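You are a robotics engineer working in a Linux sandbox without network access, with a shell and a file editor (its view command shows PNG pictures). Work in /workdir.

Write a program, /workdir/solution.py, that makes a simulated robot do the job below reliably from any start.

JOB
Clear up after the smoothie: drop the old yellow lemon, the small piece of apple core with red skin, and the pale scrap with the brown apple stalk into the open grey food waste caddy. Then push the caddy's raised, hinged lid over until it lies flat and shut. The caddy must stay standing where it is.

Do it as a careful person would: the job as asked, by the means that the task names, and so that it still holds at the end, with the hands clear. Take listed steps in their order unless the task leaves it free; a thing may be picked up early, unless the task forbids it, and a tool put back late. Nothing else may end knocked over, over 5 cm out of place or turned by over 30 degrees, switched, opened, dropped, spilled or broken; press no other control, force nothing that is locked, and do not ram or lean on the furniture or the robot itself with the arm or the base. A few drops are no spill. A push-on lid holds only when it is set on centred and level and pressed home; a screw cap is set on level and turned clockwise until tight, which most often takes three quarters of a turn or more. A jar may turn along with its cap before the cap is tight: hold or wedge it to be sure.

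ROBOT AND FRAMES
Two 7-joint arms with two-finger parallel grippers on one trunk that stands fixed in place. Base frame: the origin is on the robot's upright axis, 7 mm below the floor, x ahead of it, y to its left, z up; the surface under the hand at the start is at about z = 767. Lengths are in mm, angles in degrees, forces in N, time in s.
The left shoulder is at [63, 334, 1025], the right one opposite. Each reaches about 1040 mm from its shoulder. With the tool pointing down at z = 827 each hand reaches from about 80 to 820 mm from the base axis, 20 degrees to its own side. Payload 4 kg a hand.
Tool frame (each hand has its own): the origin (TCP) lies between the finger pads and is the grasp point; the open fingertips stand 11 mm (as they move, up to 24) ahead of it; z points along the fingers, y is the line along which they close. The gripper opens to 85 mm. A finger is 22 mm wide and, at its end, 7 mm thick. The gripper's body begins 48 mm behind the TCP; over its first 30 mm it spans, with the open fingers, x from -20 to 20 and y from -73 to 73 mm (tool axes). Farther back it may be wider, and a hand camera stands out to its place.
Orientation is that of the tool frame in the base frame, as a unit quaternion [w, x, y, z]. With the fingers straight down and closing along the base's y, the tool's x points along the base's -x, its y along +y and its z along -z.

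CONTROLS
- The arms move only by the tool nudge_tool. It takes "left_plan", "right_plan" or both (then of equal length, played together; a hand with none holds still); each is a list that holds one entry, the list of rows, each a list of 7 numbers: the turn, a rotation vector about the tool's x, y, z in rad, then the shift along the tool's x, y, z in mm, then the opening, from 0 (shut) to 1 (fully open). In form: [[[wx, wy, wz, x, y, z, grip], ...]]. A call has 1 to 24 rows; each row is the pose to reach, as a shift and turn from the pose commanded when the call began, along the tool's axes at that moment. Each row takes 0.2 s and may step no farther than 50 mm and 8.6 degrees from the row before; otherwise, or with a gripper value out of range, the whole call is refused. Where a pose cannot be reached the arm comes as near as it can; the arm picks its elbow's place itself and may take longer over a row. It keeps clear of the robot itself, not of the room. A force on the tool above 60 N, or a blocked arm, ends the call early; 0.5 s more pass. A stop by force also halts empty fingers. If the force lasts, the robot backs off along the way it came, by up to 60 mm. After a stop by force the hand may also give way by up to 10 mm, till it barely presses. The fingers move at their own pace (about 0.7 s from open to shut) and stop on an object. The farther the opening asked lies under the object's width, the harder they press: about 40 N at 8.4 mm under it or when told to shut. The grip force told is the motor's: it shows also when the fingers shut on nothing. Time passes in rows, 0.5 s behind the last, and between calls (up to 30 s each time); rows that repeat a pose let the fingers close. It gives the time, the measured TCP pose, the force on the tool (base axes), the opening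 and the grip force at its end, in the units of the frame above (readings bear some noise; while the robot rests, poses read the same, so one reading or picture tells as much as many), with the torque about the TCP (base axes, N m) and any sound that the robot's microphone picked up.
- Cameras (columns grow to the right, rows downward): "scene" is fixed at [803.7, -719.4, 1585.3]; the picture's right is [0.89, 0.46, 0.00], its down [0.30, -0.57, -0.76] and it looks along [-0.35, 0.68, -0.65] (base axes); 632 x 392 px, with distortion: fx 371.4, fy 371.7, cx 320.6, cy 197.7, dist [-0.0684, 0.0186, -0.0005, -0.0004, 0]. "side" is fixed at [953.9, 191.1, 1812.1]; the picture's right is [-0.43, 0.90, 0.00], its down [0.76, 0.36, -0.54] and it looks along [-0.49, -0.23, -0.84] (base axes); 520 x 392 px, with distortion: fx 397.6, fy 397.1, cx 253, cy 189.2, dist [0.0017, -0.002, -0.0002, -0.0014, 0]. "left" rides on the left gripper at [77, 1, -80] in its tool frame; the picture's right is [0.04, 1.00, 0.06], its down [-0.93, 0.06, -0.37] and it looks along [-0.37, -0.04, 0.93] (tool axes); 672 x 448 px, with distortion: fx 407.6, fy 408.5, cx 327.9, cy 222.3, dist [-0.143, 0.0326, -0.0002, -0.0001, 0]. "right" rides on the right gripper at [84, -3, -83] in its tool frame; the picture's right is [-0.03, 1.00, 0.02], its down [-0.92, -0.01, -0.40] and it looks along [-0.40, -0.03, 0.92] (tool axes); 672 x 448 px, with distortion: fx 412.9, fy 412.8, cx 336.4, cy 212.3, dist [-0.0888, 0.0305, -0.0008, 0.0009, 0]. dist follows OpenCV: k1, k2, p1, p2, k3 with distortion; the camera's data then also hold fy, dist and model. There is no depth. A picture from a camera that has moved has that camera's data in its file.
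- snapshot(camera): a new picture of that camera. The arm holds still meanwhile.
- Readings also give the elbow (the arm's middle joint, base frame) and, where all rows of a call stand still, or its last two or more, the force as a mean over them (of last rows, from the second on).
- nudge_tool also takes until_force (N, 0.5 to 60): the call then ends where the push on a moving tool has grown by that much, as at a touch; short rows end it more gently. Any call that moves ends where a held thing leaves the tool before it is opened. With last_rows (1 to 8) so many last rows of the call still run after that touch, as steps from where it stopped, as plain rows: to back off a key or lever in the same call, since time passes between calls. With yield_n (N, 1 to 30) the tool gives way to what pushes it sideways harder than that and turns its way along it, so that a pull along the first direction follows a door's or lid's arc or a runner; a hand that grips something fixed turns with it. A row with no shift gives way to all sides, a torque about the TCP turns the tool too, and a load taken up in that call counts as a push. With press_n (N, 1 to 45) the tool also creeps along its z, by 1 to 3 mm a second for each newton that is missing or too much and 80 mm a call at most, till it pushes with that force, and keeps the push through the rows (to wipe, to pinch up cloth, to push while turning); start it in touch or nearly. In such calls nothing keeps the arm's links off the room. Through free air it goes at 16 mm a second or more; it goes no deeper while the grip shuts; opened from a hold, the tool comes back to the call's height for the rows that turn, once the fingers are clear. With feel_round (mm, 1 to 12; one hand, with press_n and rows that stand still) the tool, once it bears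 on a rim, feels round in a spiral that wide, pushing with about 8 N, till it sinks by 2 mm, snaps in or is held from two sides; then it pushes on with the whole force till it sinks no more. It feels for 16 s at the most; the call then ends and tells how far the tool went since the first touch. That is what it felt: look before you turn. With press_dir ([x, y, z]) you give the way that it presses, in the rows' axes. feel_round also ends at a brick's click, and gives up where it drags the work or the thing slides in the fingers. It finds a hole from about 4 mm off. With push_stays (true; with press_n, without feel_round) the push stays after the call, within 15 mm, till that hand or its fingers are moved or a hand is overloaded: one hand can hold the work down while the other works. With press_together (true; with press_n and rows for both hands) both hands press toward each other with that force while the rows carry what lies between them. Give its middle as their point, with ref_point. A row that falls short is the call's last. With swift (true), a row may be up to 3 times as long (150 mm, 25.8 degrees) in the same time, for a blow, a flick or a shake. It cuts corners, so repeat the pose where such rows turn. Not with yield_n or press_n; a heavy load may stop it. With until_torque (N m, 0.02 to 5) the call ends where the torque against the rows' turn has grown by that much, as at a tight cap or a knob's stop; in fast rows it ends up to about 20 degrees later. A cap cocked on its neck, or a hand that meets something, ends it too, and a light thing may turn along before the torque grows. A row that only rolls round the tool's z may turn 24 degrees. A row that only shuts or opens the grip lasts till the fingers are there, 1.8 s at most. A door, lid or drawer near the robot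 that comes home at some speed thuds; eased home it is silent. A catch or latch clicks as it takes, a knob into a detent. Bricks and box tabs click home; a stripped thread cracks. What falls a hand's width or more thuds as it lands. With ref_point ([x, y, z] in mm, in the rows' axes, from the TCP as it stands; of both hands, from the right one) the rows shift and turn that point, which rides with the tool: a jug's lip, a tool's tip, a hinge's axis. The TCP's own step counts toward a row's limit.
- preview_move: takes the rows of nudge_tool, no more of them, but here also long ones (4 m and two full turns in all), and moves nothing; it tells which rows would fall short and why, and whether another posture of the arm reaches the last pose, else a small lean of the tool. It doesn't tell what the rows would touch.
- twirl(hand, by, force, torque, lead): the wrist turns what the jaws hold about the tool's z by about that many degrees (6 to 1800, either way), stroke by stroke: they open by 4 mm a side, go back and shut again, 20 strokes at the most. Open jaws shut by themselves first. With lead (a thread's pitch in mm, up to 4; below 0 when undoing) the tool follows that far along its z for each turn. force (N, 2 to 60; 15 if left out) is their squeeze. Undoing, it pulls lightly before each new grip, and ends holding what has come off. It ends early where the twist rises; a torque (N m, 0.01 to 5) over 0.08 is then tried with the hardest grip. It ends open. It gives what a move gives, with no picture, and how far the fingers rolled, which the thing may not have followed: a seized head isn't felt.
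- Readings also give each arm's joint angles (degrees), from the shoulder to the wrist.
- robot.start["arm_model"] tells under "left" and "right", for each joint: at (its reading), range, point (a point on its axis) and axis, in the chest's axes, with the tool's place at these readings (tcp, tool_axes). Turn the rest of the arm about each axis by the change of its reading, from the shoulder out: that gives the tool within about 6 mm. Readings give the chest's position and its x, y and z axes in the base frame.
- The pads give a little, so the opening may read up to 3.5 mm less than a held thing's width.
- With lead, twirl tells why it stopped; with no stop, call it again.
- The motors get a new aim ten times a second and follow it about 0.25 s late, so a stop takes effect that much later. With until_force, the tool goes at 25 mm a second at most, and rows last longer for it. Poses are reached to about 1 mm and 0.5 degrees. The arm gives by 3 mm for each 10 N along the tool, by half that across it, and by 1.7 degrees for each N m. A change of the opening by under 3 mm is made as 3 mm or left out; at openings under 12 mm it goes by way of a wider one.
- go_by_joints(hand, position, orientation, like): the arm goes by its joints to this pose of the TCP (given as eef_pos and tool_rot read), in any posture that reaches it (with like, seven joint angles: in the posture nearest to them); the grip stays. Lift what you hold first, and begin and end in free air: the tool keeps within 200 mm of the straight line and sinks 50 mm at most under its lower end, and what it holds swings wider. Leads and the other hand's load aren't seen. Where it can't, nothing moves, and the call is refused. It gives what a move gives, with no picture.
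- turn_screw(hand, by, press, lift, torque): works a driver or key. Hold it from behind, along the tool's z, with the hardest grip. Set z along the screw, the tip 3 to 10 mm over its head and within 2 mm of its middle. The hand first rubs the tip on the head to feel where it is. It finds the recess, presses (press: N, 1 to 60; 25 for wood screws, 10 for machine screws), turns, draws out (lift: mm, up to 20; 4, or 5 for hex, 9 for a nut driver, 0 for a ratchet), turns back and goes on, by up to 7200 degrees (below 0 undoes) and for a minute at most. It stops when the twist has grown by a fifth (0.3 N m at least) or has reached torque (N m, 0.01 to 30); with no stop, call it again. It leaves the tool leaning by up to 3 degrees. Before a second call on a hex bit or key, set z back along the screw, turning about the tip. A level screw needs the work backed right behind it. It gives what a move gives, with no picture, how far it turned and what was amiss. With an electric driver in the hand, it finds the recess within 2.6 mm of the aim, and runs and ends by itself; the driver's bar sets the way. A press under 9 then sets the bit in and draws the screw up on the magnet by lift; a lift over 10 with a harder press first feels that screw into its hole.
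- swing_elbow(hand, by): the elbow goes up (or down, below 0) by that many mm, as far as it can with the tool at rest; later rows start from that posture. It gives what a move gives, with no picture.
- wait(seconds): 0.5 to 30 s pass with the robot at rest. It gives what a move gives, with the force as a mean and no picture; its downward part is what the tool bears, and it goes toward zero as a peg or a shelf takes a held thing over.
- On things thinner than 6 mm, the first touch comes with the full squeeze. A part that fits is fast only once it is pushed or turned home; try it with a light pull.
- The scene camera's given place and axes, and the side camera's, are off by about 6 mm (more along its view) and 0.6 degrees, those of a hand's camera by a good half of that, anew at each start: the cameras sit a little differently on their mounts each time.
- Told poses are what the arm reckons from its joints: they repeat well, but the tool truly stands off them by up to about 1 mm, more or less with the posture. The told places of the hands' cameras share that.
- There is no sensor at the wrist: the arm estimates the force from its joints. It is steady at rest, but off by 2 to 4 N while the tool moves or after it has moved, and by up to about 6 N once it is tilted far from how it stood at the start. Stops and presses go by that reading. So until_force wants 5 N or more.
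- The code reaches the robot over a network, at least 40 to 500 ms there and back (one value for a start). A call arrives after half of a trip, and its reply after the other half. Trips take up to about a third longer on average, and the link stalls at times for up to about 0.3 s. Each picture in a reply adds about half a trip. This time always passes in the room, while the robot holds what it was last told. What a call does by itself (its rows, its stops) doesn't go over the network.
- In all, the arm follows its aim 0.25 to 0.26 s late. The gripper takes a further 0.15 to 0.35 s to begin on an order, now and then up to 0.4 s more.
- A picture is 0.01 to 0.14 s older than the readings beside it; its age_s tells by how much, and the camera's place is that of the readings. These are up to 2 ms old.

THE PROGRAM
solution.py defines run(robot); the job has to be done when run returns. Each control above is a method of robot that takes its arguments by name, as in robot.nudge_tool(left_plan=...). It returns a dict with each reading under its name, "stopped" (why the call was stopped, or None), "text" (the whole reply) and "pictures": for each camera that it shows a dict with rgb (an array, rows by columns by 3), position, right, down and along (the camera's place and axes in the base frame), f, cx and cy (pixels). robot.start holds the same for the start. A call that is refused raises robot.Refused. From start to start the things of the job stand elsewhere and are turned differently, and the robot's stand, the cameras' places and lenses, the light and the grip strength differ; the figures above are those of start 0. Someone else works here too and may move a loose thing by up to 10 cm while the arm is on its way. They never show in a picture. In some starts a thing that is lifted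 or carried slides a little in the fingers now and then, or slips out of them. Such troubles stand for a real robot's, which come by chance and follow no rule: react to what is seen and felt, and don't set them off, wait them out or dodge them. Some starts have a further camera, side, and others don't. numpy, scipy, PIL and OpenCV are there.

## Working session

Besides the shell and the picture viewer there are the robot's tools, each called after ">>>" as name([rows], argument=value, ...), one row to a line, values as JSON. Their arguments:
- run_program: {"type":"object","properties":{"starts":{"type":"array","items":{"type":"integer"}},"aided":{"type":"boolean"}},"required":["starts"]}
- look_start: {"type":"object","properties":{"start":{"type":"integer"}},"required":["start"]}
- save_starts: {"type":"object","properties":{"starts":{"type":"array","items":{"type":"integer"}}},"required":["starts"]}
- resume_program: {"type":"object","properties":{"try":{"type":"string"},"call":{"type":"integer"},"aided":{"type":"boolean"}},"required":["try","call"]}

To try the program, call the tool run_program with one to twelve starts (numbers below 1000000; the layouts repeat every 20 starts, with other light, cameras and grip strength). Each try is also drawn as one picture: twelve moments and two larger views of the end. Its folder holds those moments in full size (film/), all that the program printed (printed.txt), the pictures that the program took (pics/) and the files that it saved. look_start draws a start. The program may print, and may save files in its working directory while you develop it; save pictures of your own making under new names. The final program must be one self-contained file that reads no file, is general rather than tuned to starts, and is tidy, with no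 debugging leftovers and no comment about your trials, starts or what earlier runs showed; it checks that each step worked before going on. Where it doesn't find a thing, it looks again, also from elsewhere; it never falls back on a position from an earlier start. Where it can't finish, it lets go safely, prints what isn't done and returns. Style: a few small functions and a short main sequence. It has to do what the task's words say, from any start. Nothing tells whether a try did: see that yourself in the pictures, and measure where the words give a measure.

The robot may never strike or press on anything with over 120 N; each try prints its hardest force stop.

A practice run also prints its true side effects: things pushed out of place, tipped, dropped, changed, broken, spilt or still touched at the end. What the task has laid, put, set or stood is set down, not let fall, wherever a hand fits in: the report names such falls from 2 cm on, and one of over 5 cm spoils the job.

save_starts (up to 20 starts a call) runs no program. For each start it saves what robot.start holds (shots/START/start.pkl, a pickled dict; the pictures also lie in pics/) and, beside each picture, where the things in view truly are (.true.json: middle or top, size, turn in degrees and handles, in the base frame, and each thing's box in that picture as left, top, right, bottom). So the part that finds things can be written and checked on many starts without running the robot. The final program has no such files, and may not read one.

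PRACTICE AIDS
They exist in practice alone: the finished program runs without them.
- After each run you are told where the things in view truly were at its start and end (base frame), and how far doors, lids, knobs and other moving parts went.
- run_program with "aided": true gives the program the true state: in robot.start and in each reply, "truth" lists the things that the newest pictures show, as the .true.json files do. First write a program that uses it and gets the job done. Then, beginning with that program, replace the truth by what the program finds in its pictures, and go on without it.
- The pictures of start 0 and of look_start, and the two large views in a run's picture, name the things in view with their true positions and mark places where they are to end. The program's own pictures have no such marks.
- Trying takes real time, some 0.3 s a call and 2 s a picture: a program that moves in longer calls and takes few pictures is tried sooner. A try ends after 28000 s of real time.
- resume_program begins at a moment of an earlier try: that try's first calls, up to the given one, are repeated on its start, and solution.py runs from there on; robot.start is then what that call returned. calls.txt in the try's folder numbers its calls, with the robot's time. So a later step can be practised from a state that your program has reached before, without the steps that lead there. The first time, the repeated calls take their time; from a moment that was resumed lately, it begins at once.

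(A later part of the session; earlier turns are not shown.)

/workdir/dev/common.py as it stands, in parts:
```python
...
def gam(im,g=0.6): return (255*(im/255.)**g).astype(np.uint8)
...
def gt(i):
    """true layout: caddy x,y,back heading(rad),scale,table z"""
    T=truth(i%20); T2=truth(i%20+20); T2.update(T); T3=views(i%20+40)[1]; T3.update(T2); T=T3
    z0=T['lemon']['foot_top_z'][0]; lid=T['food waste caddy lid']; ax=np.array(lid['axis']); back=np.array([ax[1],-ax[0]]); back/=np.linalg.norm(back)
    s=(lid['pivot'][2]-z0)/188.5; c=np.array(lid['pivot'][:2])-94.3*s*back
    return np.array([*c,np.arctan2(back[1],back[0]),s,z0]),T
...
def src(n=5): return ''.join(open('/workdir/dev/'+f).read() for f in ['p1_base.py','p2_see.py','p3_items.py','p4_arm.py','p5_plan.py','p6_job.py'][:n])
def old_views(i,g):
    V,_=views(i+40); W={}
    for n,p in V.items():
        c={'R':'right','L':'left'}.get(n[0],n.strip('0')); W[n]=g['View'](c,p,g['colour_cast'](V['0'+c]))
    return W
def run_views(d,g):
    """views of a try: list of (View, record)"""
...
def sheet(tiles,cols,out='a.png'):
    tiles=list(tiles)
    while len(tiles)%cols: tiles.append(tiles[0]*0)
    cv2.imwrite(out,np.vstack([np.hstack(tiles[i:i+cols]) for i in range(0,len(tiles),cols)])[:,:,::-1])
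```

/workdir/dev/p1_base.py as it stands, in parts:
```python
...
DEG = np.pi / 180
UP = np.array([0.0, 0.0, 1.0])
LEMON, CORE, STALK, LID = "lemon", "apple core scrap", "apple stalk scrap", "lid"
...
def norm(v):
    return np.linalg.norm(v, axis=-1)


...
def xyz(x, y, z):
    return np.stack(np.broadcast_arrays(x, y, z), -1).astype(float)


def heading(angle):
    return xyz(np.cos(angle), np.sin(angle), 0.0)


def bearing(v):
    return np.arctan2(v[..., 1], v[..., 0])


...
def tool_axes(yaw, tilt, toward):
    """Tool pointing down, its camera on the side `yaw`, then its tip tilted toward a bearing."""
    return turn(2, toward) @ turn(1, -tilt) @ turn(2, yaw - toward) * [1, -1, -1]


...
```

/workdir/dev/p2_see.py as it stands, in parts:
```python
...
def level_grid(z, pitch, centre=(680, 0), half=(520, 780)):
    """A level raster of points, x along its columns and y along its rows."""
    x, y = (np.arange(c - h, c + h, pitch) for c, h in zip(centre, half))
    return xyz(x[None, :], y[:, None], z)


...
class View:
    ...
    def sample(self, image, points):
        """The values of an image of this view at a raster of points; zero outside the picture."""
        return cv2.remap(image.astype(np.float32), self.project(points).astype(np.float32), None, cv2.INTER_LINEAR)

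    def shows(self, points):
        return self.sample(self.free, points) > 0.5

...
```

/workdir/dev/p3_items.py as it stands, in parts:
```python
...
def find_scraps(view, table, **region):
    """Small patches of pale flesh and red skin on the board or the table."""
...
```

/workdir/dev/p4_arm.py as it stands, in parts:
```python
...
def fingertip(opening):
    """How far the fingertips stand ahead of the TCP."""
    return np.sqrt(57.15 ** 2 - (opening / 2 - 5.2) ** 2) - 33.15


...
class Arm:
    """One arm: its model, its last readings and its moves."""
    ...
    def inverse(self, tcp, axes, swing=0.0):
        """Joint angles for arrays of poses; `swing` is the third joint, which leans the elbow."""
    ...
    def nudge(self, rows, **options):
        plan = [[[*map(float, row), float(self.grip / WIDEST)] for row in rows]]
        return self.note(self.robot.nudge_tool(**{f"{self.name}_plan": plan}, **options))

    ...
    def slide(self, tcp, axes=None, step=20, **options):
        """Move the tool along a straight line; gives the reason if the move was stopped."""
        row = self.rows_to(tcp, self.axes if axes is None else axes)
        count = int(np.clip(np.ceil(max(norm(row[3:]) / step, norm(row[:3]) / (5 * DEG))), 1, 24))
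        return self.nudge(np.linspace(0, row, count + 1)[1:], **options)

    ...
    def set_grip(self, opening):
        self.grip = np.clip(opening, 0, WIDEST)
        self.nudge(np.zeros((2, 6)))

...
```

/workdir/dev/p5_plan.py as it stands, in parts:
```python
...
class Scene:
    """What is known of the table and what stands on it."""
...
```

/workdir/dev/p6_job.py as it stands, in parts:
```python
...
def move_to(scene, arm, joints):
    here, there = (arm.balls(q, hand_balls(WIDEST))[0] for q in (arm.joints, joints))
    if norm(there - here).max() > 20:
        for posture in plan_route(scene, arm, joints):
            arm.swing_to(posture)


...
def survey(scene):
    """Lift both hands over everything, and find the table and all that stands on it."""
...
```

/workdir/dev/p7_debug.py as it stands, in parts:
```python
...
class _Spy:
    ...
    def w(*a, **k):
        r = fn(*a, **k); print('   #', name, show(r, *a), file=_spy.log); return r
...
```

```bash
cd /workdir/dev && grep -v "move_to\|plan_drop\|tour\|search" ../runs/012_start106/log.txt | sed 's/{.*}//; s/the commanded pose.*//; s/the force on the tool changed by as much as was asked/touch/' | cut -c1-170 | awk '$1+0>=624 || f {f=1; print}' | sed -n 1,120p; cat ../runs/012_start106/*.txt | grep -i "side effect" | head; ls ../runs/012_start106
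```

```text
624 l pick_up>line_up>approach>go [804.5, 25.4, 910.2]  f [0, 1, 0] o 85.2 0.0
626 l pick_up>line_up>go [814.6, 6.0, 829.0]  f [-2, 1, -1] o 66.0 0.1
   pic 43 left pick_up>line_up>sight_near 
   # sight_near ('core scrap', [822.5, -4.0, 763.0], 440, 'axis', -64, 'w 20.5')
629 l pick_up [820.0, -2.0, 807.4]  f [0, 1, 1] o 37.2 0.1
633 l pick_up [822.6, -3.4, 782.4]  f [-2, 3, 5] o 37.2 0.0
635 l pick_up>grip_gently>set_grip [823.4, -3.2, 783.4]  f [-1, 2, 5] o 24.5 0.8
637 l pick_up>grip_gently>set_grip [822.4, -4.1, 783.4]  f [-1, 2, 6] o 20.5 6.6
640 l pick_up>grip_gently>set_grip [822.9, -4.6, 783.5]  f [-1, 3, 2] o 23.5 0.3
642 l pick_up>grip_gently>set_grip [823.1, -4.6, 783.7]  f [1, 3, 2] o 18.8 0.1
644 l pick_up>grip_gently>set_grip [822.7, -4.8, 783.9]  f [0, 3, 2] o 17.2 7.0
645 l pick_up>grip_gently>set_grip [822.8, -4.7, 783.7]  f [0, 3, 1] o 19.2 0.0
647 l pick_up>grip_gently>set_grip [822.5, -4.9, 783.8]  f [0, 3, 1] o 16.5 6.0
648 l pick_up>grip_gently>set_grip [822.1, -5.4, 784.1]  f [0, 2, 2] o 12.0 8.0
651 l withdraw>set_grip [823.1, -4.6, 783.4]  f [-2, 2, -2] o 44.8 0.0
653 l withdraw [814.8, 7.5, 824.8]  f [-1, 2, 0] o 44.8 0.0
664 l withdraw>set_grip [400.2, 540.4, 1340.3]  f [0, 1, -1] o 84.8 0.0
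   # plan_grasp ('left', ('1.16', 'tilt', 30, [821.0, -3.0, 789.0], [-15, 63, 0, 35, -23, 62, 51]))
   # plan_grasp ('right', ('9.94', 'tilt', 24, [828.0, -3.0, 789.0], [30, 63, -30, 34, 32, 63, -14]))
   # plan_grasp ('left', ('1.16', 'tilt', 30, [821.0, -3.0, 789.0], [-15, 63, 0, 35, -23, 62, 51]))
678 l pick_up>line_up>approach>go [802.9, 25.5, 909.0]  f [0, 2, -1] o 84.8 0.0
   pic 44 left pick_up>line_up>sight_near 
   # sight_near ('core scrap', [819.6, 2.8, 763.0], 436, 'axis', -87, 'w 19.2')
   # plan_grasp ('left', ('6.57', 'tilt', 30, [819.0, 5.0, 789.0], [-12, 68, 0, 23, -25, 72, 59]))
683 l pick_up>line_up>approach>go [806.9, 35.0, 909.7]  f [-2, 3, -1] o 84.8 0.1
685 l pick_up>line_up>go [815.1, 13.5, 827.8]  f [-2, 1, 0] o 66.0 0.1
   pic 45 left pick_up>line_up>sight_near 
   # sight_near ('core scrap', [819.5, 1.9, 763.0], 434, 'axis', -87, 'w 20.1')
687 l pick_up [819.1, 3.9, 809.1]  f [-2, 2, 0] o 38.0 0.1
692 l pick_up [819.9, 4.4, 782.6]  f [-1, 2, 1] o 38.0 0.3 stopped in row 17 (left hand): touch; the 
694 l pick_up>grip_gently>set_grip [818.9, 3.5, 783.4]  f [-1, 1, 2] o 24.8 0.3
696 l pick_up>grip_gently>set_grip [819.4, 4.6, 783.7]  f [0, 2, 2] o 20.8 0.0
697 l pick_up>grip_gently>set_grip [819.2, 4.7, 783.8]  f [0, 2, 2] o 17.2 0.3
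700 l pick_up>grip_gently>set_grip [818.9, 5.1, 783.6]  f [0, 2, 1] o 15.2 2.2 stopped in row 2 (left hand): the held thing left the tool; 
701 l pick_up>grip_gently>set_grip [818.8, 5.2, 785.0]  f [0, 2, 3] o 11.5 3.0
703 l pick_up>grip_gently>set_grip [818.9, 5.0, 784.9]  f [0, 2, 3] o 11.5 10.5
705 l pick_up>grip_gently>set_grip [818.8, 5.7, 783.8]  f [0, 3, 0] o 12.5 0.1
706 l pick_up>grip_gently>set_grip [819.1, 5.0, 783.7]  f [0, 2, 0] o 7.2 0.0
708 l withdraw>set_grip [819.1, 5.0, 783.6]  f [0, 2, 0] o 45.2 0.0
710 l withdraw [813.6, 17.5, 832.2]  f [-1, 2, 0] o 45.2 0.1
721 l withdraw>set_grip [399.6, 539.8, 1340.6]  f [-1, 1, -1] o 85.2 0.0
   # plan_grasp ('left', ('6.48', 'tilt', 30, [819.0, 4.0, 789.0], [-13, 67, 0, 24, -25, 71, 59]))
   # plan_grasp ('right', ('9.79', 'tilt', 27, [823.0, 1.0, 789.0], [28, 60, 0, 39, -13, 57, -150]))
   # plan_grasp ('left', ('6.48', 'tilt', 30, [819.0, 4.0, 789.0], [-13, 67, 0, 24, -25, 71, 59]))
735 l pick_up>line_up>approach>go [806.7, 33.8, 909.5]  f [-1, 2, 0] o 85.2 0.0
   pic 46 left pick_up>line_up>sight_near 
   # sight_near ('core scrap', [812.5, 17.7, 763.0], 447, 'axis', -86, 'w 20.3')
   # plan_grasp ('left', ('5.80', 'tilt', 27, [812.0, 19.0, 789.0], [-13, 67, 0, 24, -22, 74, 57]))
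737 l pick_up>line_up>approach>go [799.0, 45.2, 909.9]  f [-1, 1, -2] o 85.2 0.0
739 l pick_up>line_up>go [809.0, 28.0, 829.3]  f [0, 2, 0] o 66.5 0.0
   pic 47 left pick_up>line_up>sight_near 
   # sight_near ('core scrap', [812.5, 17.3, 763.0], 444, 'axis', -87, 'w 20.3')
741 l pick_up [812.1, 17.9, 808.2]  f [-2, 1, -1] o 38.5 0.2
746 l pick_up [813.3, 18.4, 782.2]  f [-1, 1, 0] o 38.5 0.1 stopped in row 17 (left hand): touch; the 
748 l pick_up>grip_gently>set_grip [812.7, 18.7, 783.4]  f [0, 1, 1] o 25.2 0.0
749 l pick_up>grip_gently>set_grip [812.1, 18.9, 783.6]  f [-1, 2, 2] o 22.5 0.0
751 l pick_up>grip_gently>set_grip [812.3, 19.1, 783.8]  f [-1, 2, 3] o 17.5 0.9
752 l pick_up>grip_gently>set_grip [812.4, 18.6, 784.9]  f [-3, 2, 4] o 16.0 3.6
755 l pick_up>grip_gently>set_grip [813.8, 17.9, 787.1]  f [0, 2, 6] o 12.8 5.3
757 l pick_up>grip_gently>set_grip [813.8, 18.0, 787.5]  f [-1, 2, 6] o 12.0 11.9
759 l pick_up>grip_gently>set_grip [814.1, 17.7, 788.6]  f [-1, 2, 0] o 13.2 0.0
762 l pick_up>grip_gently>set_grip [814.1, 17.7, 788.2]  f [-1, 1, -1] o 8.8 0.1
763 l pick_up>grip_gently>set_grip [814.2, 17.7, 788.2]  f [-1, 1, -1] o 4.8 0.1
765 l withdraw>set_grip [814.2, 17.7, 788.2]  f [-1, 1, -1] o 44.8 0.0
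767 l withdraw [807.9, 30.1, 829.9]  f [0, 2, 0] o 44.8 0.1
778 l withdraw>set_grip [400.0, 539.9, 1340.7]  f [-2, 1, -1] o 84.8 0.1
   # plan_grasp ('left', ('6.14', 'tilt', 27, [812.0, 18.0, 789.0], [-13, 68, 0, 22, -22, 75, 57]))
   # plan_grasp ('right', ('9.80', 'tilt', 27, [817.0, 16.0, 789.0], [30, 61, 0, 38, -14, 58, -148]))
   # plan_grasp ('left', ('6.14', 'tilt', 27, [812.0, 18.0, 789.0], [-13, 68, 0, 22, -22, 75, 57]))
792 l pick_up>line_up>approach>go [801.0, 45.0, 911.4]  f [0, 1, 1] o 84.8 0.0
   pic 48 left pick_up>line_up>sight_near 
   # sight_near ('core scrap', [812.8, 32.4, 763.0], 442, 'axis', 86, 'w 19.1')
   # plan_grasp ('left', ('9.55', 'tilt', 21, [819.0, 31.0, 789.0], [-25, 63, 0, 29, 8, 68, -22]))
800 l pick_up>line_up>approach>go [795.7, 32.0, 912.4]  f [0, 2, 0] o 84.8 0.1
802 l pick_up>line_up>go [812.3, 31.2, 828.7]  f [-1, 1, -1] o 66.0 0.0
   pic 49 left pick_up>line_up>sight_near 
   # sight_near ('core scrap', [815.1, 33.8, 763.0], 488, 'axis', 83, 'w 21.6')
805 l pick_up [820.3, 31.9, 809.4]  f [-1, 1, -1] o 46.8 0.0
810 l pick_up [820.9, 32.8, 781.0]  f [-1, 1, 1] o 46.8 0.8 stopped in row 18 (left hand): touch; the 
811 l pick_up>grip_gently>set_grip [820.9, 32.1, 782.5]  f [-1, 1, 3] o 34.0 0.9
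813 l pick_up>grip_gently>set_grip [821.7, 33.3, 783.1]  f [-1, 3, 2] o 30.8 0.1
815 l pick_up>grip_gently>set_grip [821.1, 32.2, 783.2]  f [-1, 1, 2] o 27.2 0.3
817 l pick_up>grip_gently>set_grip [821.2, 32.8, 783.3]  f [-1, 2, 3] o 24.8 0.4
819 l pick_up>grip_gently>set_grip [821.1, 33.4, 783.6]  f [-1, 3, 3] o 20.8 0.1
821 l pick_up>grip_gently>set_grip [820.9, 32.6, 783.4]  f [0, 3, 4] o 17.5 0.0
823 l pick_up>grip_gently>set_grip [821.2, 32.6, 783.5]  f [0, 2, 4] o 12.5 0.1
825 l pick_up>grip_gently>set_grip [821.4, 32.3, 783.5]  f [1, 2, 3] o 8.8 0.4
828 l withdraw>set_grip [821.3, 33.0, 783.5]  f [1, 3, 0] o 45.2 0.0
829 l withdraw [811.8, 33.1, 829.3]  f [0, 2, -1] o 45.2 0.0
842 l withdraw>set_grip [400.4, 539.8, 1340.3]  f [-1, 1, -1] o 85.2 0.0
   # plan_grasp ('left', ('9.58', 'tilt', 21, [822.0, 32.0, 789.0], [-24, 63, 0, 29, 7, 67, 161]))
   # plan_grasp ('right', ('7.05', 'tilt', 30, [814.0, 32.0, 789.0], [27, 71, -60, 28, 82, 79, -62]))
   # plan_grasp ('right', ('7.05', 'tilt', 30, [814.0, 32.0, 789.0], [27, 71, -60, 28, 82, 79, -62]))
860 r pick_up>line_up>approach>go [798.9, 2.4, 909.5]  f [2, 0, -1] o 52.8 3.1
   pic 50 right pick_up>line_up>sight_near 
   # sight_near ('core scrap', [998.7, 130.8, 763.0], 185, 'axis', -4, 'w 10.3')
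   # plan_grasp ('right', None)
   # plan_grasp ('left', ('2.44', 'tilt', 48, [971.0, 125.0, 787.0], [-19, 63, 0, 48, 37, 29, -49]))
   # plan_grasp ('right', None)
   # plan_grasp ('left', ('2.44', 'tilt', 48, [971.0, 125.0, 787.0], [-19, 63, 0, 48, 37, 29, -49]))
891 l pick_up>line_up>approach>go [920.2, 122.3, 901.8]  f [0, 0, 0] o 85.2 0.0
   pic 51 left pick_up>line_up>sight_near 
   # sight_near None
   # fit_caddy (281, ([626.5, -332.6, 756.0], 431, 1.038))
   # take_stock (np.float64(756.0), [776.0, 248.0, 756.0], ([626.5, -332.6, 756.0], 431, 1.038), )
   # plan_grasp ('left', ('3.09', 'tilt', 54, [988.0, 129.0, 786.0], [-20, 64, 0, 51, 57, 24, -70]))
   # plan_grasp ('right', None)
   # plan_grasp ('left', ('3.09', 'tilt', 54, [988.0, 129.0, 786.0], [-20, 64, 0, 51, 57, 24, -70]))
985 l pick_up>line_up>approach>go [931.5, 124.6, 897.6]  f [0, 1, 0] o 85.2 0.1
   pic 59 left pick_up>line_up>sight_near 
   # sight_near ('talk scrap', [1000.6, 129.4, 763.0], 169, 'axis', -11, 'w 9.2')
   # plan_grasp ('left', ('3.32', 'tilt', 54, [990.0, 129.0, 786.0], [-20, 64, 0, 51, 56, 23, -68]))
987 l pick_up>line_up>approach>go [933.6, 124.8, 896.7]  f [0, 2, 0] o 85.2 0.1
989 l pick_up>line_up>go [971.9, 127.7, 821.7]  f [0, 2, -1] o 66.0 0.1
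   pic 60 left pick_up>line_up>sight_near 
   # sight_near ('talk scrap', [1000.7, 129.5, 763.0], 163, 'axis', -11, 'w 9.1')
992 l pick_up [990.4, 127.1, 806.5]  f [0, 2, -1] o 34.0 0.0
997 l pick_up [990.6, 128.8, 779.4]  f [-1, 2, 0] o 34.0 0.1 stopped in row 18 (left hand): touch; the 
999 l pick_up>grip_gently>set_grip [990.1, 129.0, 779.9]  f [1, 0, 1] o 14.0 0.0
1001 l pick_up>grip_gently>set_grip [990.4, 128.8, 780.0]  f [1, 1, 2] o 10.8 0.1
calls.txt
film
film.png
log.txt
pics
printed.txt
solution.py
views.pkl
```

```bash
cd /workdir/dev && cat show.py && cat > t1.py <<'E'
from common import *
exec(src(5))
V=run_views('012_start106',globals())
tiles=[]
for i in (40,41,42,43,44,45,46,47,48,49):
    v,r=V[i]; it=r['scene']['items'][CORE]
    f=[x for x in find_scraps(v,751,centre=it['spot'][:2],half=(200,200))]
    f=min(f,key=lambda x:norm(x.spot-it['spot']))
    g=level_grid(751+7+4,0.25,f.spot[:2],(35,35))
    im=np.clip(v.sample(v.rgb,g),0,255).astype(np.uint8)
    im=gam(im,0.7).copy()
    c=np.array([140,140]); d=heading(f.axis)[:2]*100
    cv2.line(im,tuple((c-d).astype(int)),tuple((c+d).astype(int)),(0,255,0),1)
    cv2.putText(im,'%d ax%d'%(i,f.axis/DEG),(5,15),0,0.5,(255,255,255))
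    tiles.append(im)
sheet(tiles,5)
E
python3 t1.py
```

```text
import sys
from common import *
tiles=[]
for a in sys.argv[2:]:
    d,ks=a.split(':'); start,P=pickle.load(open(glob.glob(f'/workdir/runs/*{d}/views.pkl')[-1],'rb'))
    for k in ks.split(','):
        im=cv2.resize(gam(np.asarray(P[int(k)]['pic']['rgb']),.7),(672,448)); cv2.putText(im,f'{d}:{k}',(5,18),0,.6,(255,0,255),2); tiles.append(im)
sheet(tiles,int(sys.argv[1]))
```

View /workdir/dev/a.png

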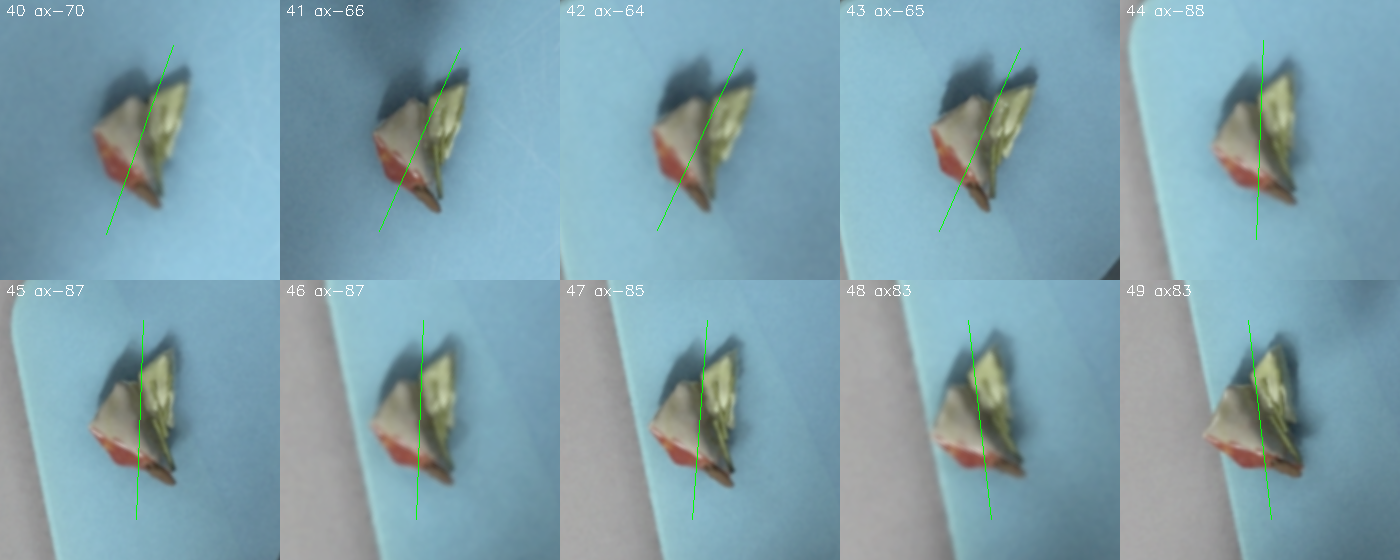

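```bash
cd /workdir/dev && cat > t1.py <<'E'
from common import *
exec(src(5))
tiles=[]
for i in range(20):
    W=old_views(i,globals()); g,T=gt(i)
    grid=level_grid(g[4]+7,4,(640,0),(440,640))
    acc=0;w=0
    for n,v in W.items():
        if v.on_hand:
            d=norm((grid-v.position)[...,:2]); ww=v.shows(grid)*np.exp(-d/60)
            acc=acc+v.sample(v.rgb,grid)*ww[...,None]; w=w+ww
    im=gam(np.clip(acc/(w[...,None]+1e-12),0,255).astype(np.uint8),.75).copy()
    cv2.putText(im,str(i),(5,15),0,0.5,(255,0,255),2); tiles.append(im)
    c=T[CORE]; print(i,np.round(c['centre']),c.get('size'),c.get('yaw',c.get('turn')),np.round(T[STALK]['centre']), np.round(T[LEMON]['centre']))
print(T[CORE],T[STALK]); print(list(T))
sheet(tiles,7)
E
python3 t1.py; ls; ls ../runs | tail -50 | tr '\n' ' '
```

```text
0 [795.  35. 780.] [28.0, 35.0, 13.0] -29.0 [684. 103. 778.] [461. 208. 794.]
1 [688. 257. 770.] [27.0, 34.0, 13.0] -100.0 [732. 389. 768.] [399. 321. 786.]
2 [728. 221. 770.] [28.0, 35.0, 14.0] -80.0 [925. 137. 767.] [402.  75. 783.]
3 [660. 281. 764.] [26.0, 33.0, 13.0] 80.0 [722. 288. 762.] [528. -33. 778.]
4 [698. 408. 780.] [25.0, 32.0, 12.0] 39.0 [612. 209. 779.] [292. 309. 796.]
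5 [967. 180. 770.] [28.0, 35.0, 13.0] 29.0 [856. 275. 768.] [540. 205. 787.]
6 [905.  43. 765.] [27.0, 33.0, 13.0] -128.0 [977. 121. 762.] [ 540. -145.  778.]
7 [838.  25. 773.] [29.0, 37.0, 14.0] 8.0 [890. -87. 771.] [601.   8. 786.]
8 [927.  97. 778.] [29.0, 36.0, 14.0] 46.0 [921. -80. 776.] [534. 122. 794.]
9 [813. 251. 766.] [27.0, 34.0, 13.0] -20.0 [835.  95. 765.] [421. 115. 780.]
10 [874. 143. 779.] [28.0, 35.0, 13.0] -76.0 [726. 166. 777.] [353. 270. 793.]
11 [828. 112. 775.] [28.0, 35.0, 13.0] -3.0 [806. 222. 773.] [651. 127. 788.]
12 [701.  65. 782.] [27.0, 33.0, 13.0] -159.0 [609.  58. 780.] [516.  -2. 797.]
13 [826. 308. 775.] [28.0, 35.0, 13.0] 5.0 [777. 210. 773.] [389. 195. 790.]
14 [807. 204. 766.] [26.0, 32.0, 12.0] -126.0 [900.  24. 764.] [629.  50. 783.]
15 [744. 355. 780.] [29.0, 37.0, 14.0] 56.0 [802. 214. 777.] [442. 407. 794.]
16 [ 864. -133.  775.] [27.0, 34.0, 13.0] -133.0 [856.  66. 773.] [523. -17. 788.]
17 [885.  88. 775.] [29.0, 36.0, 14.0] -26.0 [868.  25. 773.] [432. 105. 791.]
18 [946. 130. 775.] [28.0, 35.0, 13.0] 94.0 [842. 193. 773.] [462. 223. 790.]
19 [693. 169. 763.] [26.0, 32.0, 12.0] -26.0 [848. 191. 762.] [401. 368. 777.]
{'name': 'apple core scrap', 'centre': [693.0, 169.0, 763.0], 'size': [26.0, 32.0, 12.0], 'yaw': -26.0, 'tilt': 0, 'foot_top_z': [757.0, 769.0], 'box': [161, 286, 171, 295]} {'name': 'apple stalk scrap', 'centre': [848.0, 191.0, 762.0], 'size': [18.0, 50.0, 10.0], 'yaw': -102.0, 'tilt': 0, 'foot_top_z': [757.0, 766.0], 'box': [99, 301, 117, 308]}
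['apple core scrap', 'caddy', 'apple stalk scrap', 'lemon', 'food waste caddy lid', 'apple piece', 'raspberry']
a.png
build.sh
common.py
gt.pkl
h.png
k0.py
k1.py
k2.py
lg
m0.png
m1.png
m2.png
m3.png
m4.png
mont.py
p1_base.py
p2_see.py
p3_items.py
p4_arm.py
p5_plan.py
p6_job.py
p7_debug.py
shape.py
show.py
t1.py
t_caddy.py
t_cal.py
t_col.py
t_cup.py
t_items.py
t_lid.py
t_plan.py
t_tab.py
x1.py
x2.py
x3.py
007_start41 007_start42 007_start43 007_start44 007_start45 007_start46 007_start47 007_start48 007_start49 008_start50 008_start51 008_start52 008_start53 008_start54 008_start55 008_start56 008_start57 008_start58 008_start59 009_start60 009_start61 010_start62 010_start72 011_start112 011_start132 011_start62 011_start72 011_start82 011_start92 012_start100 012_start101 012_start104 012_start106 013_start101 014_start101 015_start104 016_start100 017_start100 018_start101 019_start101 020_start101 021_start101 022_start101 023_start101 024_start101 025_start101 026_start101 027_start104 028_start101 029_start101 
```

View /workdir/dev/a.png

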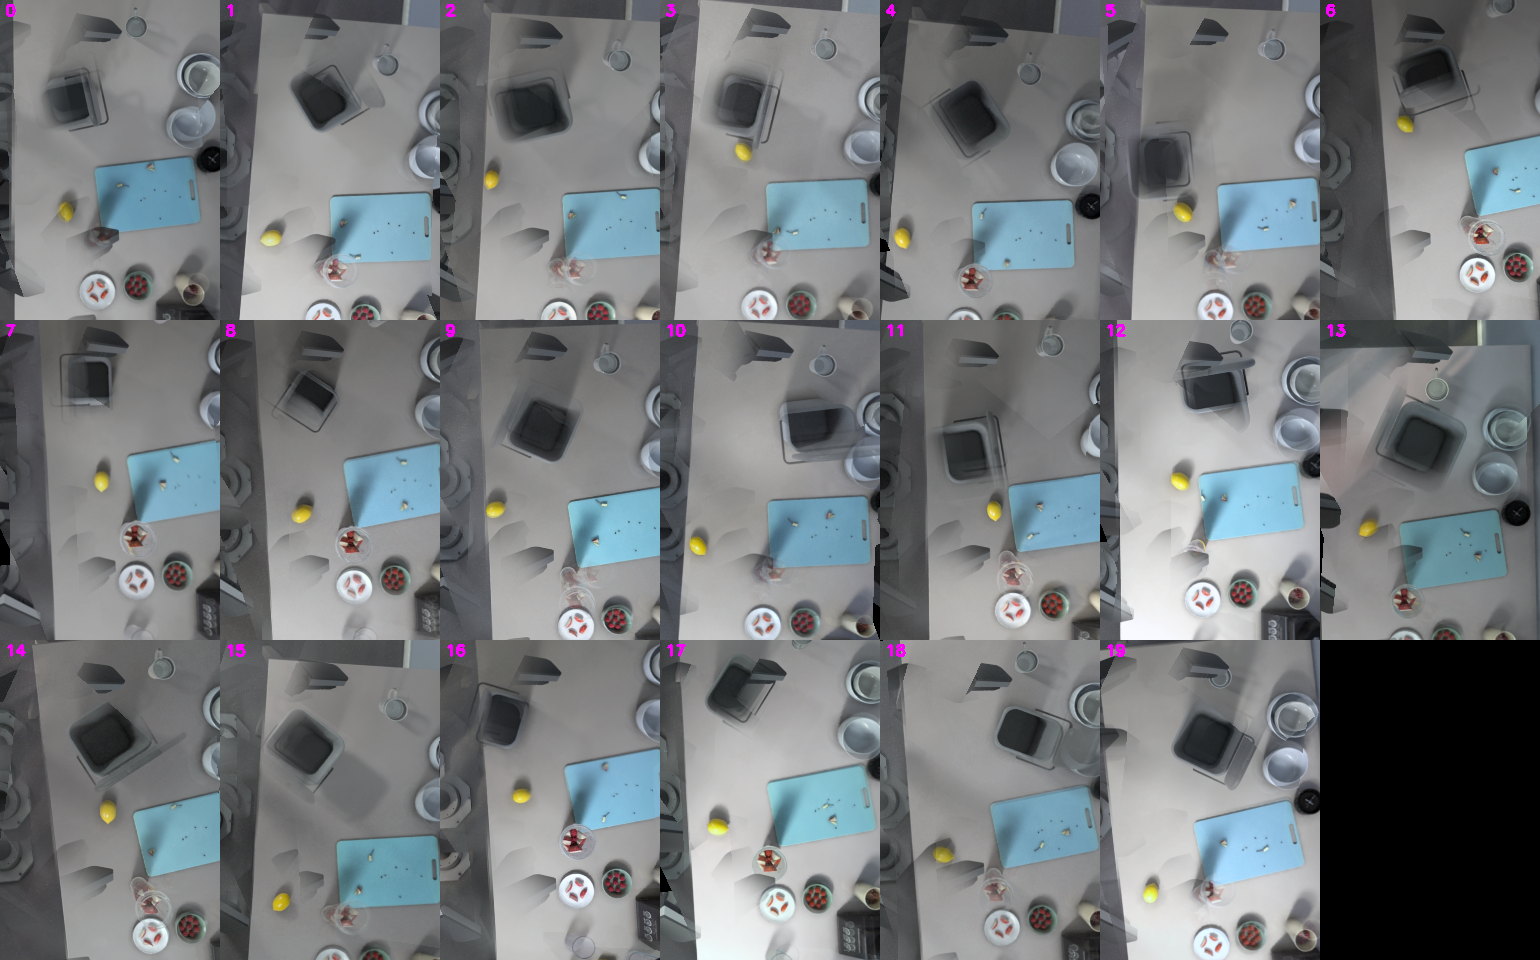

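```bash
cd /workdir/dev && cat x2.py; cat shape.py | head -40; for d in 011_start112 011_start132 011_start62 011_start72 011_start82 011_start92; do echo $d; cat ../runs/$d/printed.txt | cut -c1-400 | head -20; done
```

```text
def run(robot):
    np.set_printoptions(suppress=True,precision=1,linewidth=200)
    scene = Scene(robot, [Arm(robot, "left"), Arm(robot, "right")])
    survey(scene)
    arm = scene.arms[0]; rng = np.random.default_rng(int(robot.start['pictures']['left']['rgb'].sum()))
    out = open('x.txt','w')
    def tr():
        for cam in ('left','right','scene'):
            T = {t['name']: t for t in robot.snapshot(camera=cam)['truth']}
            if CORE in T: return T[CORE]
    home = np.array(tr()['centre']); ground = scene.table + 7; radial = bearing(home - arm.shoulder) - 15 * DEG
    def down(t, yaw, pitch, along, opening):
        R = tool_axes(yaw, pitch * DEG, yaw)
        c = xyz(*t['centre'][:2], ground) + heading((t['yaw'] - 30) * DEG) * 6.2
        corner = R @ [-11 * np.sign(pitch), 0, fingertip(20)]
        end = c + heading(yaw) * along - corner
        arm.grip = opening
        move_to(scene, arm, arm.inverse(end + 45 * UP, R)); arm.slide(end + 22 * UP, R, step=6); arm.slide(end + 8 * UP, R, step=6)
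        arm.slide(end - 10 * UP, step=2, until_force=6)
        return arm.tcp[2] - end[2]
    def close():
        z = arm.tcp[2]; arm.set_grip(27)
        while arm.squeeze < 14 and arm.grip > 12: arm.set_grip(arm.grip - 3.2)
        return arm.tcp[2] - z
    def normalise(rel):
        for _ in range(3):
            t = tr(); turn_by = (radial / DEG - rel - t['yaw'] + 180) % 360 - 180
            if abs(turn_by) < 20 and norm(home - t['centre']) < 25: return t
            y0 = ((t['yaw'] + 60 + turn_by / 2 + 110) % 180 - 110 - turn_by / 2) * DEG
            down(t, y0, 0, 0, 36); close(); z = arm.tcp[2]
            arm.slide(arm.tcp + 15 * UP, step=5)
            for f in (.5, 1): arm.slide(xyz(*home[:2], z + 15), tool_axes(y0 + f * turn_by * DEG, 0, 0))
            arm.slide(xyz(*home[:2], z + 1.5), step=4); arm.set_grip(45); arm.slide(arm.tcp + 45 * UP)
        return tr()
    first = rng.choice([60, 240])
    for k in range(14):
        rel = (first + 180 * (k >= 7)) % 360
        t = normalise(rel)
        if t['tilt'] > 10: break
        pitch, dyaw, along = rng.choice([20, 35, 50]), round(rng.uniform(-18, 18)), round(rng.uniform(-12, 6))
        yaw = (t['yaw'] + rel + dyaw) * DEG
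        dz = down(t, yaw, pitch, along, 36); low = arm.tcp.copy(); rise = close()
        def st():
            t = tr(); return 'o %.1f %2.0fN rel %3.0f tilt %2d up %2.0f' % (arm.opening, arm.squeeze, (yaw / DEG - t['yaw'] - rel + 180) % 360 - 180, t['tilt'], t['centre'][2] - home[2])
        arm.slide(low + 12 * UP, step=5); arm.nudge(np.zeros((10, 6))); a = st(); b = ''
        if arm.squeeze > 5:
            arm.grip -= 4; arm.nudge(np.zeros((24, 6))); b = st()
        print(rel, 'p', pitch, 'al %3d dy %3d dz %.1f rise %4.1f' % (along, dyaw, dz, rise), '|', a, '|', b, file=out, flush=True)
        if arm.squeeze > 5: arm.slide(low + 2 * UP, step=4)
        arm.set_grip(50); arm.slide(low + 45 * UP)
from common import *
G=pickle.load(open('gt.pkl','rb'))
u=np.arange(-150,150,.6); A,B=np.meshgrid(u,u); a=np.radians(85)
# local: x=back, y=side, z=up
def lid(off): r=A+100; return np.stack([94.3-r*np.cos(a)+off*np.sin(a),B,188.5+r*np.sin(a)+off*np.cos(a)],-1)
planes={'rim':np.stack([A,B,A*0+187],-1),'lid in':lid(-1),'lid out':lid(8),'handle':np.stack([A,B,159-A*.07],-1),'base':np.stack([A,B,A*0+2],-1),'side':np.stack([A*1.5,A*0+107,200-B*1.5],-1)}
acc={k:0 for k in planes}
for i in range(20):
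    g=G[i][0]; V,_=views(i+40); R=Rot.from_euler('z',g[2]).as_matrix()
    for n in ['R1','R2','L3','0right']:
        p=V[n]; im=np.log(cv2.GaussianBlur(p['rgb'].astype(np.float32).mean(2),(0,0),.7)+8)
        m=np.minimum(np.hypot(*np.gradient(im)),.04)
        for k,P in planes.items():
            uv=proj(p,P*g[3]@R.T+[g[0],g[1],g[4]]).astype(np.float32); acc[k]=acc[k]+cv2.remap(m,uv[...,0],uv[...,1],cv2.INTER_LINEAR)
ims=[]
for k,m in acc.items():
    im=cv2.cvtColor(cv2.normalize(m,None,0,255,cv2.NORM_MINMAX).astype(np.uint8),cv2.COLOR_GRAY2BGR)
    for t in range(-140,141,20):
        for s in range(-140,141,20): cv2.circle(im,(int((t+150)/.6),int((s+150)/.6)),1,(0,0,255) if t%100 and s%100 else (0,255,0),-1)
    cv2.putText(im,k,(5,15),0,.5,(0,255,255)); ims.append(im)
cv2.imwrite('a.png',np.vstack([np.hstack(ims[:3]),np.hstack(ims[3:])]))
011_start112
.swing_to(posture)
    ~~~~~~~~~~~~^^^^^^^^^
  File "solution.py", line 557, in swing_to
    stopped = self.note(self.robot.go_by_joints(
                        ~~~~~~~~~~~~~~~~~~~~~~~^
        hand=self.name, position=tcp.tolist(), like=(between * JOINT_SIGNS[self.name] / DEG).tolist(),
        ^^^^^^^^^^^^^^^^^^^^^^^^^^^^^^^^^^^^^^^^^^^^^^^^^^^^^^^^^^^^^^^^^^^^^^^^^^^^^^^^^^^^^^^^^^^^^^
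        orientation=np.roll(Rotation.from_matrix(axes).as_quat(), 1).tolist()))
        ^^^^^^^^^^^^^^^^^^^^^^^^^^^^^^^^^^^^^^^^^^^^^^^^^^^^^^^^^^^^^^^^^^^^^^
  File "solution.py", line 1170, in call
    try: r = getattr(s.r, n)(**k)
             ~~~~~~~~~~~~~~~^^^^^
           ~~~~~~~~~~~~^^
Refused: it found no way there; nothing moved

clock 657 real 1921 cpu 47 pics 39
011_start132
clock 706 real 3560 cpu 43 pics 49
011_start62
clock 684 real 943 cpu 38 pics 52
011_start72
clock 674 real 4775 cpu 47 pics 46
011_start82
clock 817 real 1124 cpu 50 pics 50
011_start92
Traceback (most recent call last):
  File "solution.py", line 1201, in run
    try: _run(_spy)
         ~~~~^^^^^^
  File "solution.py", line 1148, in run
    dz = down(t, yaw, pitch, along, 36); low = arm.tcp.copy(); rise = close()
  File "solution.py", line 1124, in down
    move_to(scene, arm, arm.inverse(end + 45 * UP, R)); arm.slide(end + 22 * UP, R, step=6); arm.slide(end + 8 * UP, R, step=6)
    ~~~~~~~^^^^^^^^^^^^^^^^^^^^^^^^^^^^^^^^^^^^^^^^^^^
  File "solution.py", line 814, in move_to
    arm.swing_to(posture)
    ~~~~~~~~~~~~^^^^^^^^^
  File "solution.py", line 561, in swing_to
    raise Trouble(stopped)
<run_path>.Trouble: stopped (left hand): the arm was blocked (forearm on something outside); the commanded pose is now the measured one

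clock 139 real 168 cpu 20 pics 13
```

```bash
cd /workdir/dev && cat ../runs/011_*/x.txt | sort -k1,1n -k3,3n -k5,5n | cut -c1-110
```

```text
60 p 20 al -10 dy   6 dz 4.7 rise  4.0 | o 15.1 46N rel  -8 tilt  8 up  5 | o 14.4 98N rel -12 tilt 12 up  4
60 p 20 al  -9 dy  -8 dz 6.6 rise  1.4 | o 21.3 16N rel  -4 tilt  1 up  8 | o 20.7 36N rel  -4 tilt  2 up  8
60 p 20 al  -9 dy  11 dz 6.5 rise  2.4 | o 20.3 30N rel   1 tilt  9 up  6 | o 10.1  0N rel -103 tilt  0 up  0
60 p 20 al  -6 dy   0 dz 1.1 rise  1.5 | o 19.6 14N rel   0 tilt  2 up  8 | o 19.1 38N rel   0 tilt  3 up  8
60 p 20 al  -3 dy  16 dz 1.3 rise  6.8 | o 12.9  9N rel  20 tilt 14 up  5 | o 12.0 26N rel  20 tilt 17 up  5
60 p 20 al  -2 dy   3 dz 6.7 rise  2.2 | o 18.8 33N rel   9 tilt  5 up  7 | o 18.5 77N rel   9 tilt  5 up  7
60 p 20 al   0 dy   1 dz 6.4 rise  2.8 | o 10.8  0N rel  24 tilt  0 up  0 | 
60 p 20 al   0 dy  -5 dz 2.6 rise  0.7 | o 22.1 24N rel  -4 tilt  0 up  9 | o 22.1 44N rel  -4 tilt  0 up  9
60 p 20 al   1 dy  17 dz 1.7 rise  6.6 | o 10.3  0N rel  32 tilt  0 up  0 | 
60 p 20 al   2 dy  -7 dz 4.9 rise  1.3 | o 14.8 39N rel  12 tilt  1 up  9 | o 12.8 59N rel  14 tilt  4 up  9
60 p 35 al -11 dy   6 dz 2.4 rise  2.1 | o 20.4 17N rel  -1 tilt  5 up  6 | o 19.3 34N rel  -4 tilt  8 up  5
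60 p 35 al -10 dy  -8 dz 6.0 rise  0.0 | o 16.1 10N rel  -3 tilt  1 up  0 | o 15.6 27N rel  -2 tilt  2 up  0
60 p 35 al  -3 dy  16 dz 6.6 rise  4.0 | o 10.4  0N rel  22 tilt  0 up  0 | 
60 p 35 al   0 dy  -8 dz 4.7 rise  1.4 | o 18.4 48N rel  -3 tilt  1 up  8 | o 18.0 98N rel  -3 tilt  1 up  8
60 p 35 al   0 dy -10 dz 2.7 rise  0.6 | o 22.4 32N rel -10 tilt  0 up 10 | o 22.4 54N rel -10 tilt  0 up 10
60 p 35 al   2 dy  12 dz 2.6 rise  1.0 | o 19.6 31N rel  15 tilt  0 up  9 | o 17.6 45N rel  19 tilt  4 up  9
60 p 35 al   2 dy  15 dz 4.8 rise  1.0 | o 10.8  0N rel  48 tilt 86 up  2 | 
60 p 35 al   4 dy -13 dz 28.6 rise  0.0 | o 10.9  0N rel -13 tilt  0 up  0 | 
60 p 50 al  -6 dy -13 dz 52.4 rise -0.9 | o 11.2  0N rel -13 tilt  1 up  0 | 
60 p 50 al  -5 dy  -3 dz 6.6 rise  6.3 | o 13.7 14N rel -31 tilt 12 up  0 | o 13.7 31N rel -31 tilt 13 up  0
60 p 50 al  -5 dy  16 dz 1.5 rise  1.6 | o 19.6  8N rel   4 tilt  4 up  8 | o 13.6  7N rel -17 tilt 21 up  2
60 p 50 al  -2 dy  11 dz 2.8 rise  1.0 | o 20.7 20N rel  12 tilt  1 up  9 | o 20.4 42N rel  11 tilt  3 up  9
60 p 50 al   0 dy  -9 dz 62.3 rise  1.2 | o 10.8  0N rel  -9 tilt  0 up  0 | 
60 p 50 al   0 dy  12 dz 1.4 rise  2.3 | o 18.4 26N rel  13 tilt  4 up  7 | o 17.9 46N rel  11 tilt  6 up  6
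60 p 50 al   1 dy -17 dz 2.8 rise  0.4 | o 23.2 32N rel -18 tilt  0 up 10 | o 22.7 64N rel -18 tilt  0 up 10
60 p 50 al   3 dy   7 dz 6.6 rise  1.2 | o 16.7  0N rel  25 tilt  0 up  0 | 
60 p 50 al   3 dy  11 dz 2.8 rise  0.8 | o 21.3 20N rel  12 tilt  0 up 10 | o 20.7 41N rel  12 tilt  0 up 10
60 p 50 al   3 dy -10 dz 6.6 rise  1.0 | o 22.0 22N rel  -6 tilt  6 up  9 | o 21.7 36N rel  -6 tilt  6 up  9
60 p 50 al   6 dy  -2 dz 50.3 rise -1.0 | o 11.2  0N rel  -2 tilt  0 up  0 | 
60 p 50 al   6 dy -15 dz 78.2 rise -3.0 | o 10.8  0N rel -15 tilt  0 up  0 | 
240 p 20 al  -9 dy  14 dz 4.6 rise  2.3 | o 14.8 38N rel  14 tilt  2 up  7 | o 14.8 98N rel  14 tilt  2 up  7
240 p 20 al  -9 dy -13 dz 2.3 rise  2.0 | o 18.8 26N rel   0 tilt  2 up  8 | o 18.5 58N rel   0 tilt  2 up  8
240 p 20 al  -8 dy   4 dz 2.6 rise  0.8 | o 19.3 30N rel   8 tilt  1 up  9 | o 19.3 56N rel   8 tilt  0 up  9
240 p 20 al  -7 dy  15 dz 6.5 rise  4.7 | o 13.7  0N rel  21 tilt  0 up  0 | 
240 p 20 al  -6 dy  -6 dz 6.7 rise  0.8 | o 20.7 18N rel   3 tilt  4 up  9 | o 20.7 32N rel   3 tilt  5 up  9
240 p 20 al  -6 dy -15 dz 6.5 rise  1.7 | o 19.9 12N rel   9 tilt  6 up  8 | o 19.2 29N rel   9 tilt 10 up  8
240 p 20 al  -2 dy   7 dz 1.4 rise  1.3 | o 19.6 27N rel   7 tilt  2 up  8 | o 19.6 45N rel   7 tilt  2 up  8
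240 p 20 al   3 dy  -8 dz 1.4 rise  1.2 | o 20.7 19N rel  -7 tilt  0 up 10 | o 20.7 45N rel  -7 tilt  1 up 10
240 p 20 al   5 dy   1 dz 2.6 rise  1.6 | o 19.3 27N rel  -1 tilt  1 up  8 | o 17.9 43N rel  -3 tilt  3 up  8
240 p 35 al -11 dy  11 dz 1.3 rise  1.0 | o 10.9  0N rel  16 tilt  0 up  0 | 
240 p 35 al -10 dy   3 dz 4.5 rise  1.3 | o 10.8  0N rel -15 tilt  1 up  0 | 
240 p 35 al  -9 dy  17 dz 1.5 rise  2.7 | o 10.9  0N rel  33 tilt  0 up  0 | 
240 p 35 al  -6 dy   7 dz 1.4 rise  1.6 | o 10.1  0N rel  45 tilt  0 up  0 | 
240 p 35 al  -6 dy  -5 dz 1.2 rise  1.6 | o 19.5 16N rel   3 tilt  4 up  8 | o 12.5  0N rel   8 tilt  0 up  0
240 p 35 al  -6 dy -15 dz 7.3 rise  0.5 | o 14.0 18N rel -13 tilt  0 up  0 | o 13.3 54N rel -15 tilt  2 up  0
240 p 35 al  -5 dy   4 dz 6.6 rise  2.7 | o 10.4  0N rel  30 tilt  0 up  0 | 
240 p 35 al  -5 dy -10 dz 1.6 rise  1.5 | o 20.5 18N rel  -3 tilt  3 up 10 | o 20.5 45N rel  -3 tilt  3 up  9
240 p 35 al  -5 dy -14 dz 6.5 rise  1.3 | o 17.3  0N rel  17 tilt  0 up  0 | 
240 p 35 al  -4 dy -11 dz 2.5 rise  1.1 | o 19.9 14N rel  -5 tilt  1 up  9 | o 19.6 38N rel  -4 tilt  2 up  8
240 p 35 al  -1 dy   8 dz 4.7 rise  0.9 | o 14.4  2N rel  11 tilt  1 up  0 | 
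240 p 35 al   0 dy  11 dz 4.8 rise  1.8 | o 14.4  0N rel   6 tilt  1 up  0 | 
240 p 35 al   0 dy -10 dz 12.5 rise  2.2 | o 10.8  0N rel -14 tilt  1 up  0 | 
240 p 35 al   1 dy   4 dz 1.5 rise  0.9 | o 20.5 15N rel   5 tilt  0 up  9 | o 20.0 45N rel   5 tilt  0 up  9
240 p 35 al   1 dy  -5 dz 7.1 rise -1.1 | o 20.5 34N rel -21 tilt  2 up  0 | o 20.5 35N rel -21 tilt  2 up  0
240 p 50 al  -9 dy  11 dz 1.6 rise  0.8 | o 13.7 19N rel  12 tilt  1 up  9 | o 5.9  0N rel -57 tilt  0 up  0
240 p 50 al  -5 dy -11 dz 61.3 rise  0.5 | o 10.8  0N rel -11 tilt  0 up  0 | 
240 p 50 al  -4 dy -14 dz 2.6 rise  1.2 | o 19.3  9N rel  -2 tilt  3 up  9 | o 19.3 32N rel  -2 tilt  3 up  8
240 p 50 al  -3 dy  14 dz 2.8 rise  0.8 | o 16.5 31N rel  17 tilt  0 up 10 | o 14.3 46N rel  16 tilt 10 up  7
240 p 50 al  -2 dy  10 dz 6.7 rise  1.0 | o 10.4  0N rel  36 tilt  0 up  0 | 
240 p 50 al   1 dy   6 dz 54.4 rise -3.0 | o 10.8  0N rel   6 tilt  0 up  0 | 
240 p 50 al   2 dy -12 dz 68.0 rise -2.1 | o 11.3  0N rel -12 tilt  0 up  0 | 
240 p 50 al   3 dy -17 dz 70.9 rise -1.7 | o 10.4  0N rel -17 tilt  1 up  0 | 
240 p 50 al   4 dy  11 dz 6.6 rise  3.2 | o 14.1  0N rel  11 tilt  0 up  0 | 
240 p 50 al   4 dy  14 dz 2.9 rise  0.8 | o 19.9 33N rel  15 tilt  1 up  9 | o 18.8 73N rel  15 tilt  1 up  9
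240 p 50 al   4 dy -13 dz 77.4 rise -0.7 | o 10.8  0N rel -13 tilt  1 up  0 | 
```

```bash
cd /workdir/dev && cat > x4.py <<'E'

def run(robot):
    import pickle
    scene = Scene(robot, [Arm(robot, "left"), Arm(robot, "right")])
    survey(scene)
    arm = scene.arms[0]; rng = np.random.default_rng(int(robot.start['pictures']['left']['rgb'].sum()))
    out = []
    def tr():
        for cam in ('left','right','scene'):
            T = {t['name']: t for t in robot.snapshot(camera=cam)['truth']}
            if CORE in T: return T[CORE]
    t = tr(); ground = t['foot_top_z'][0]; home = xyz(715, 110, t['centre'][2]); radial = bearing(home - arm.shoulder)
    def down(t, yaw, pitch, along, side, opening):
        R = tool_axes(yaw, pitch * DEG, yaw)
        c = xyz(*t['centre'][:2], ground) + heading((t['yaw'] - 30) * DEG) * 4.0
        corner = R @ [-11 * np.sign(pitch), 0, fingertip(20)]
        end = c + heading(yaw) * along + heading(yaw + np.pi / 2) * side - corner
        arm.grip = opening
        if arm.tcp[2] > 1000 or abs(arm.inverse(end, R) - arm.joints).max() > 70 * DEG: move_to(scene, arm, arm.inverse(end + 45 * UP, R))
        arm.slide(end + 25 * UP, R, step=10); arm.slide(end + 7 * UP, R, step=6)
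        arm.slide(end - 10 * UP, step=2, until_force=6)
        return arm.tcp - end
    def close(w):
        seq = []; arm.set_grip(w)
        while arm.squeeze < 6 and arm.grip > 12:
            arm.set_grip(arm.grip - 3.2); seq.append((arm.opening, arm.squeeze))
        return seq
    def normalise(t, turn_by):
        y0 = ((t['yaw'] + 52 + turn_by / 2 + 110) % 180 - 110 - turn_by / 2) * DEG
        down(t, y0, 0, 0, 0, 38); close(27); z = arm.tcp[2]
        arm.slide(arm.tcp + 15 * UP, step=5)
        for f in (.5, 1): arm.slide(xyz(*home[:2], z + 15), tool_axes(y0 + f * turn_by * DEG, 0, 0))
        arm.slide(xyz(*home[:2], z + 1.5), step=4); arm.set_grip(45); arm.slide(arm.tcp + 45 * UP)
        return tr()
    for k in range(72):
        if k % 8 == 0: t = normalise(t, 80 + rng.uniform(-10, 10))
        for _ in range(3):
            if norm(home - t['centre']) > 35 or t['tilt'] > 10: t = normalise(t, 0)
        pitch, along = rng.choice([25, 35, 45]), rng.uniform(-8, 8)
        yaw = radial + rng.uniform(-25, 25) * DEG
        d = down(t, yaw, pitch, along, 0, 48); low = arm.tcp.copy(); seq = close(36 + rng.uniform(0, 3.2)); rise = arm.tcp[2] - low[2]
        rec = dict(t=t, pitch=pitch, along=along, yaw=yaw, d=d, seq=seq, rise=rise, pic=len(robot.pics) - 1, held=None)
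        if arm.squeeze > 5:
            arm.slide(low + 15 * UP, step=5); arm.nudge(np.array([[0, 0, 0, 0, 8, 0], [0, 0, 0, 0, 0, 0]] * 5 + [[0] * 6] * 6))
            rec['held'] = (arm.opening, arm.squeeze, tr()); arm.slide(low + 2 * UP, step=5)
        out.append(rec); pickle.dump(out, open('x.pkl', 'wb'))
        arm.set_grip(50); arm.slide(low + 40 * UP); t = tr()
E
cat p1_base.py p2_see.py p3_items.py p4_arm.py p5_plan.py p6_job.py x4.py p7_debug.py > ../solution.py; pip list 2>/dev/null | head -30
```

```text
(no output)
```

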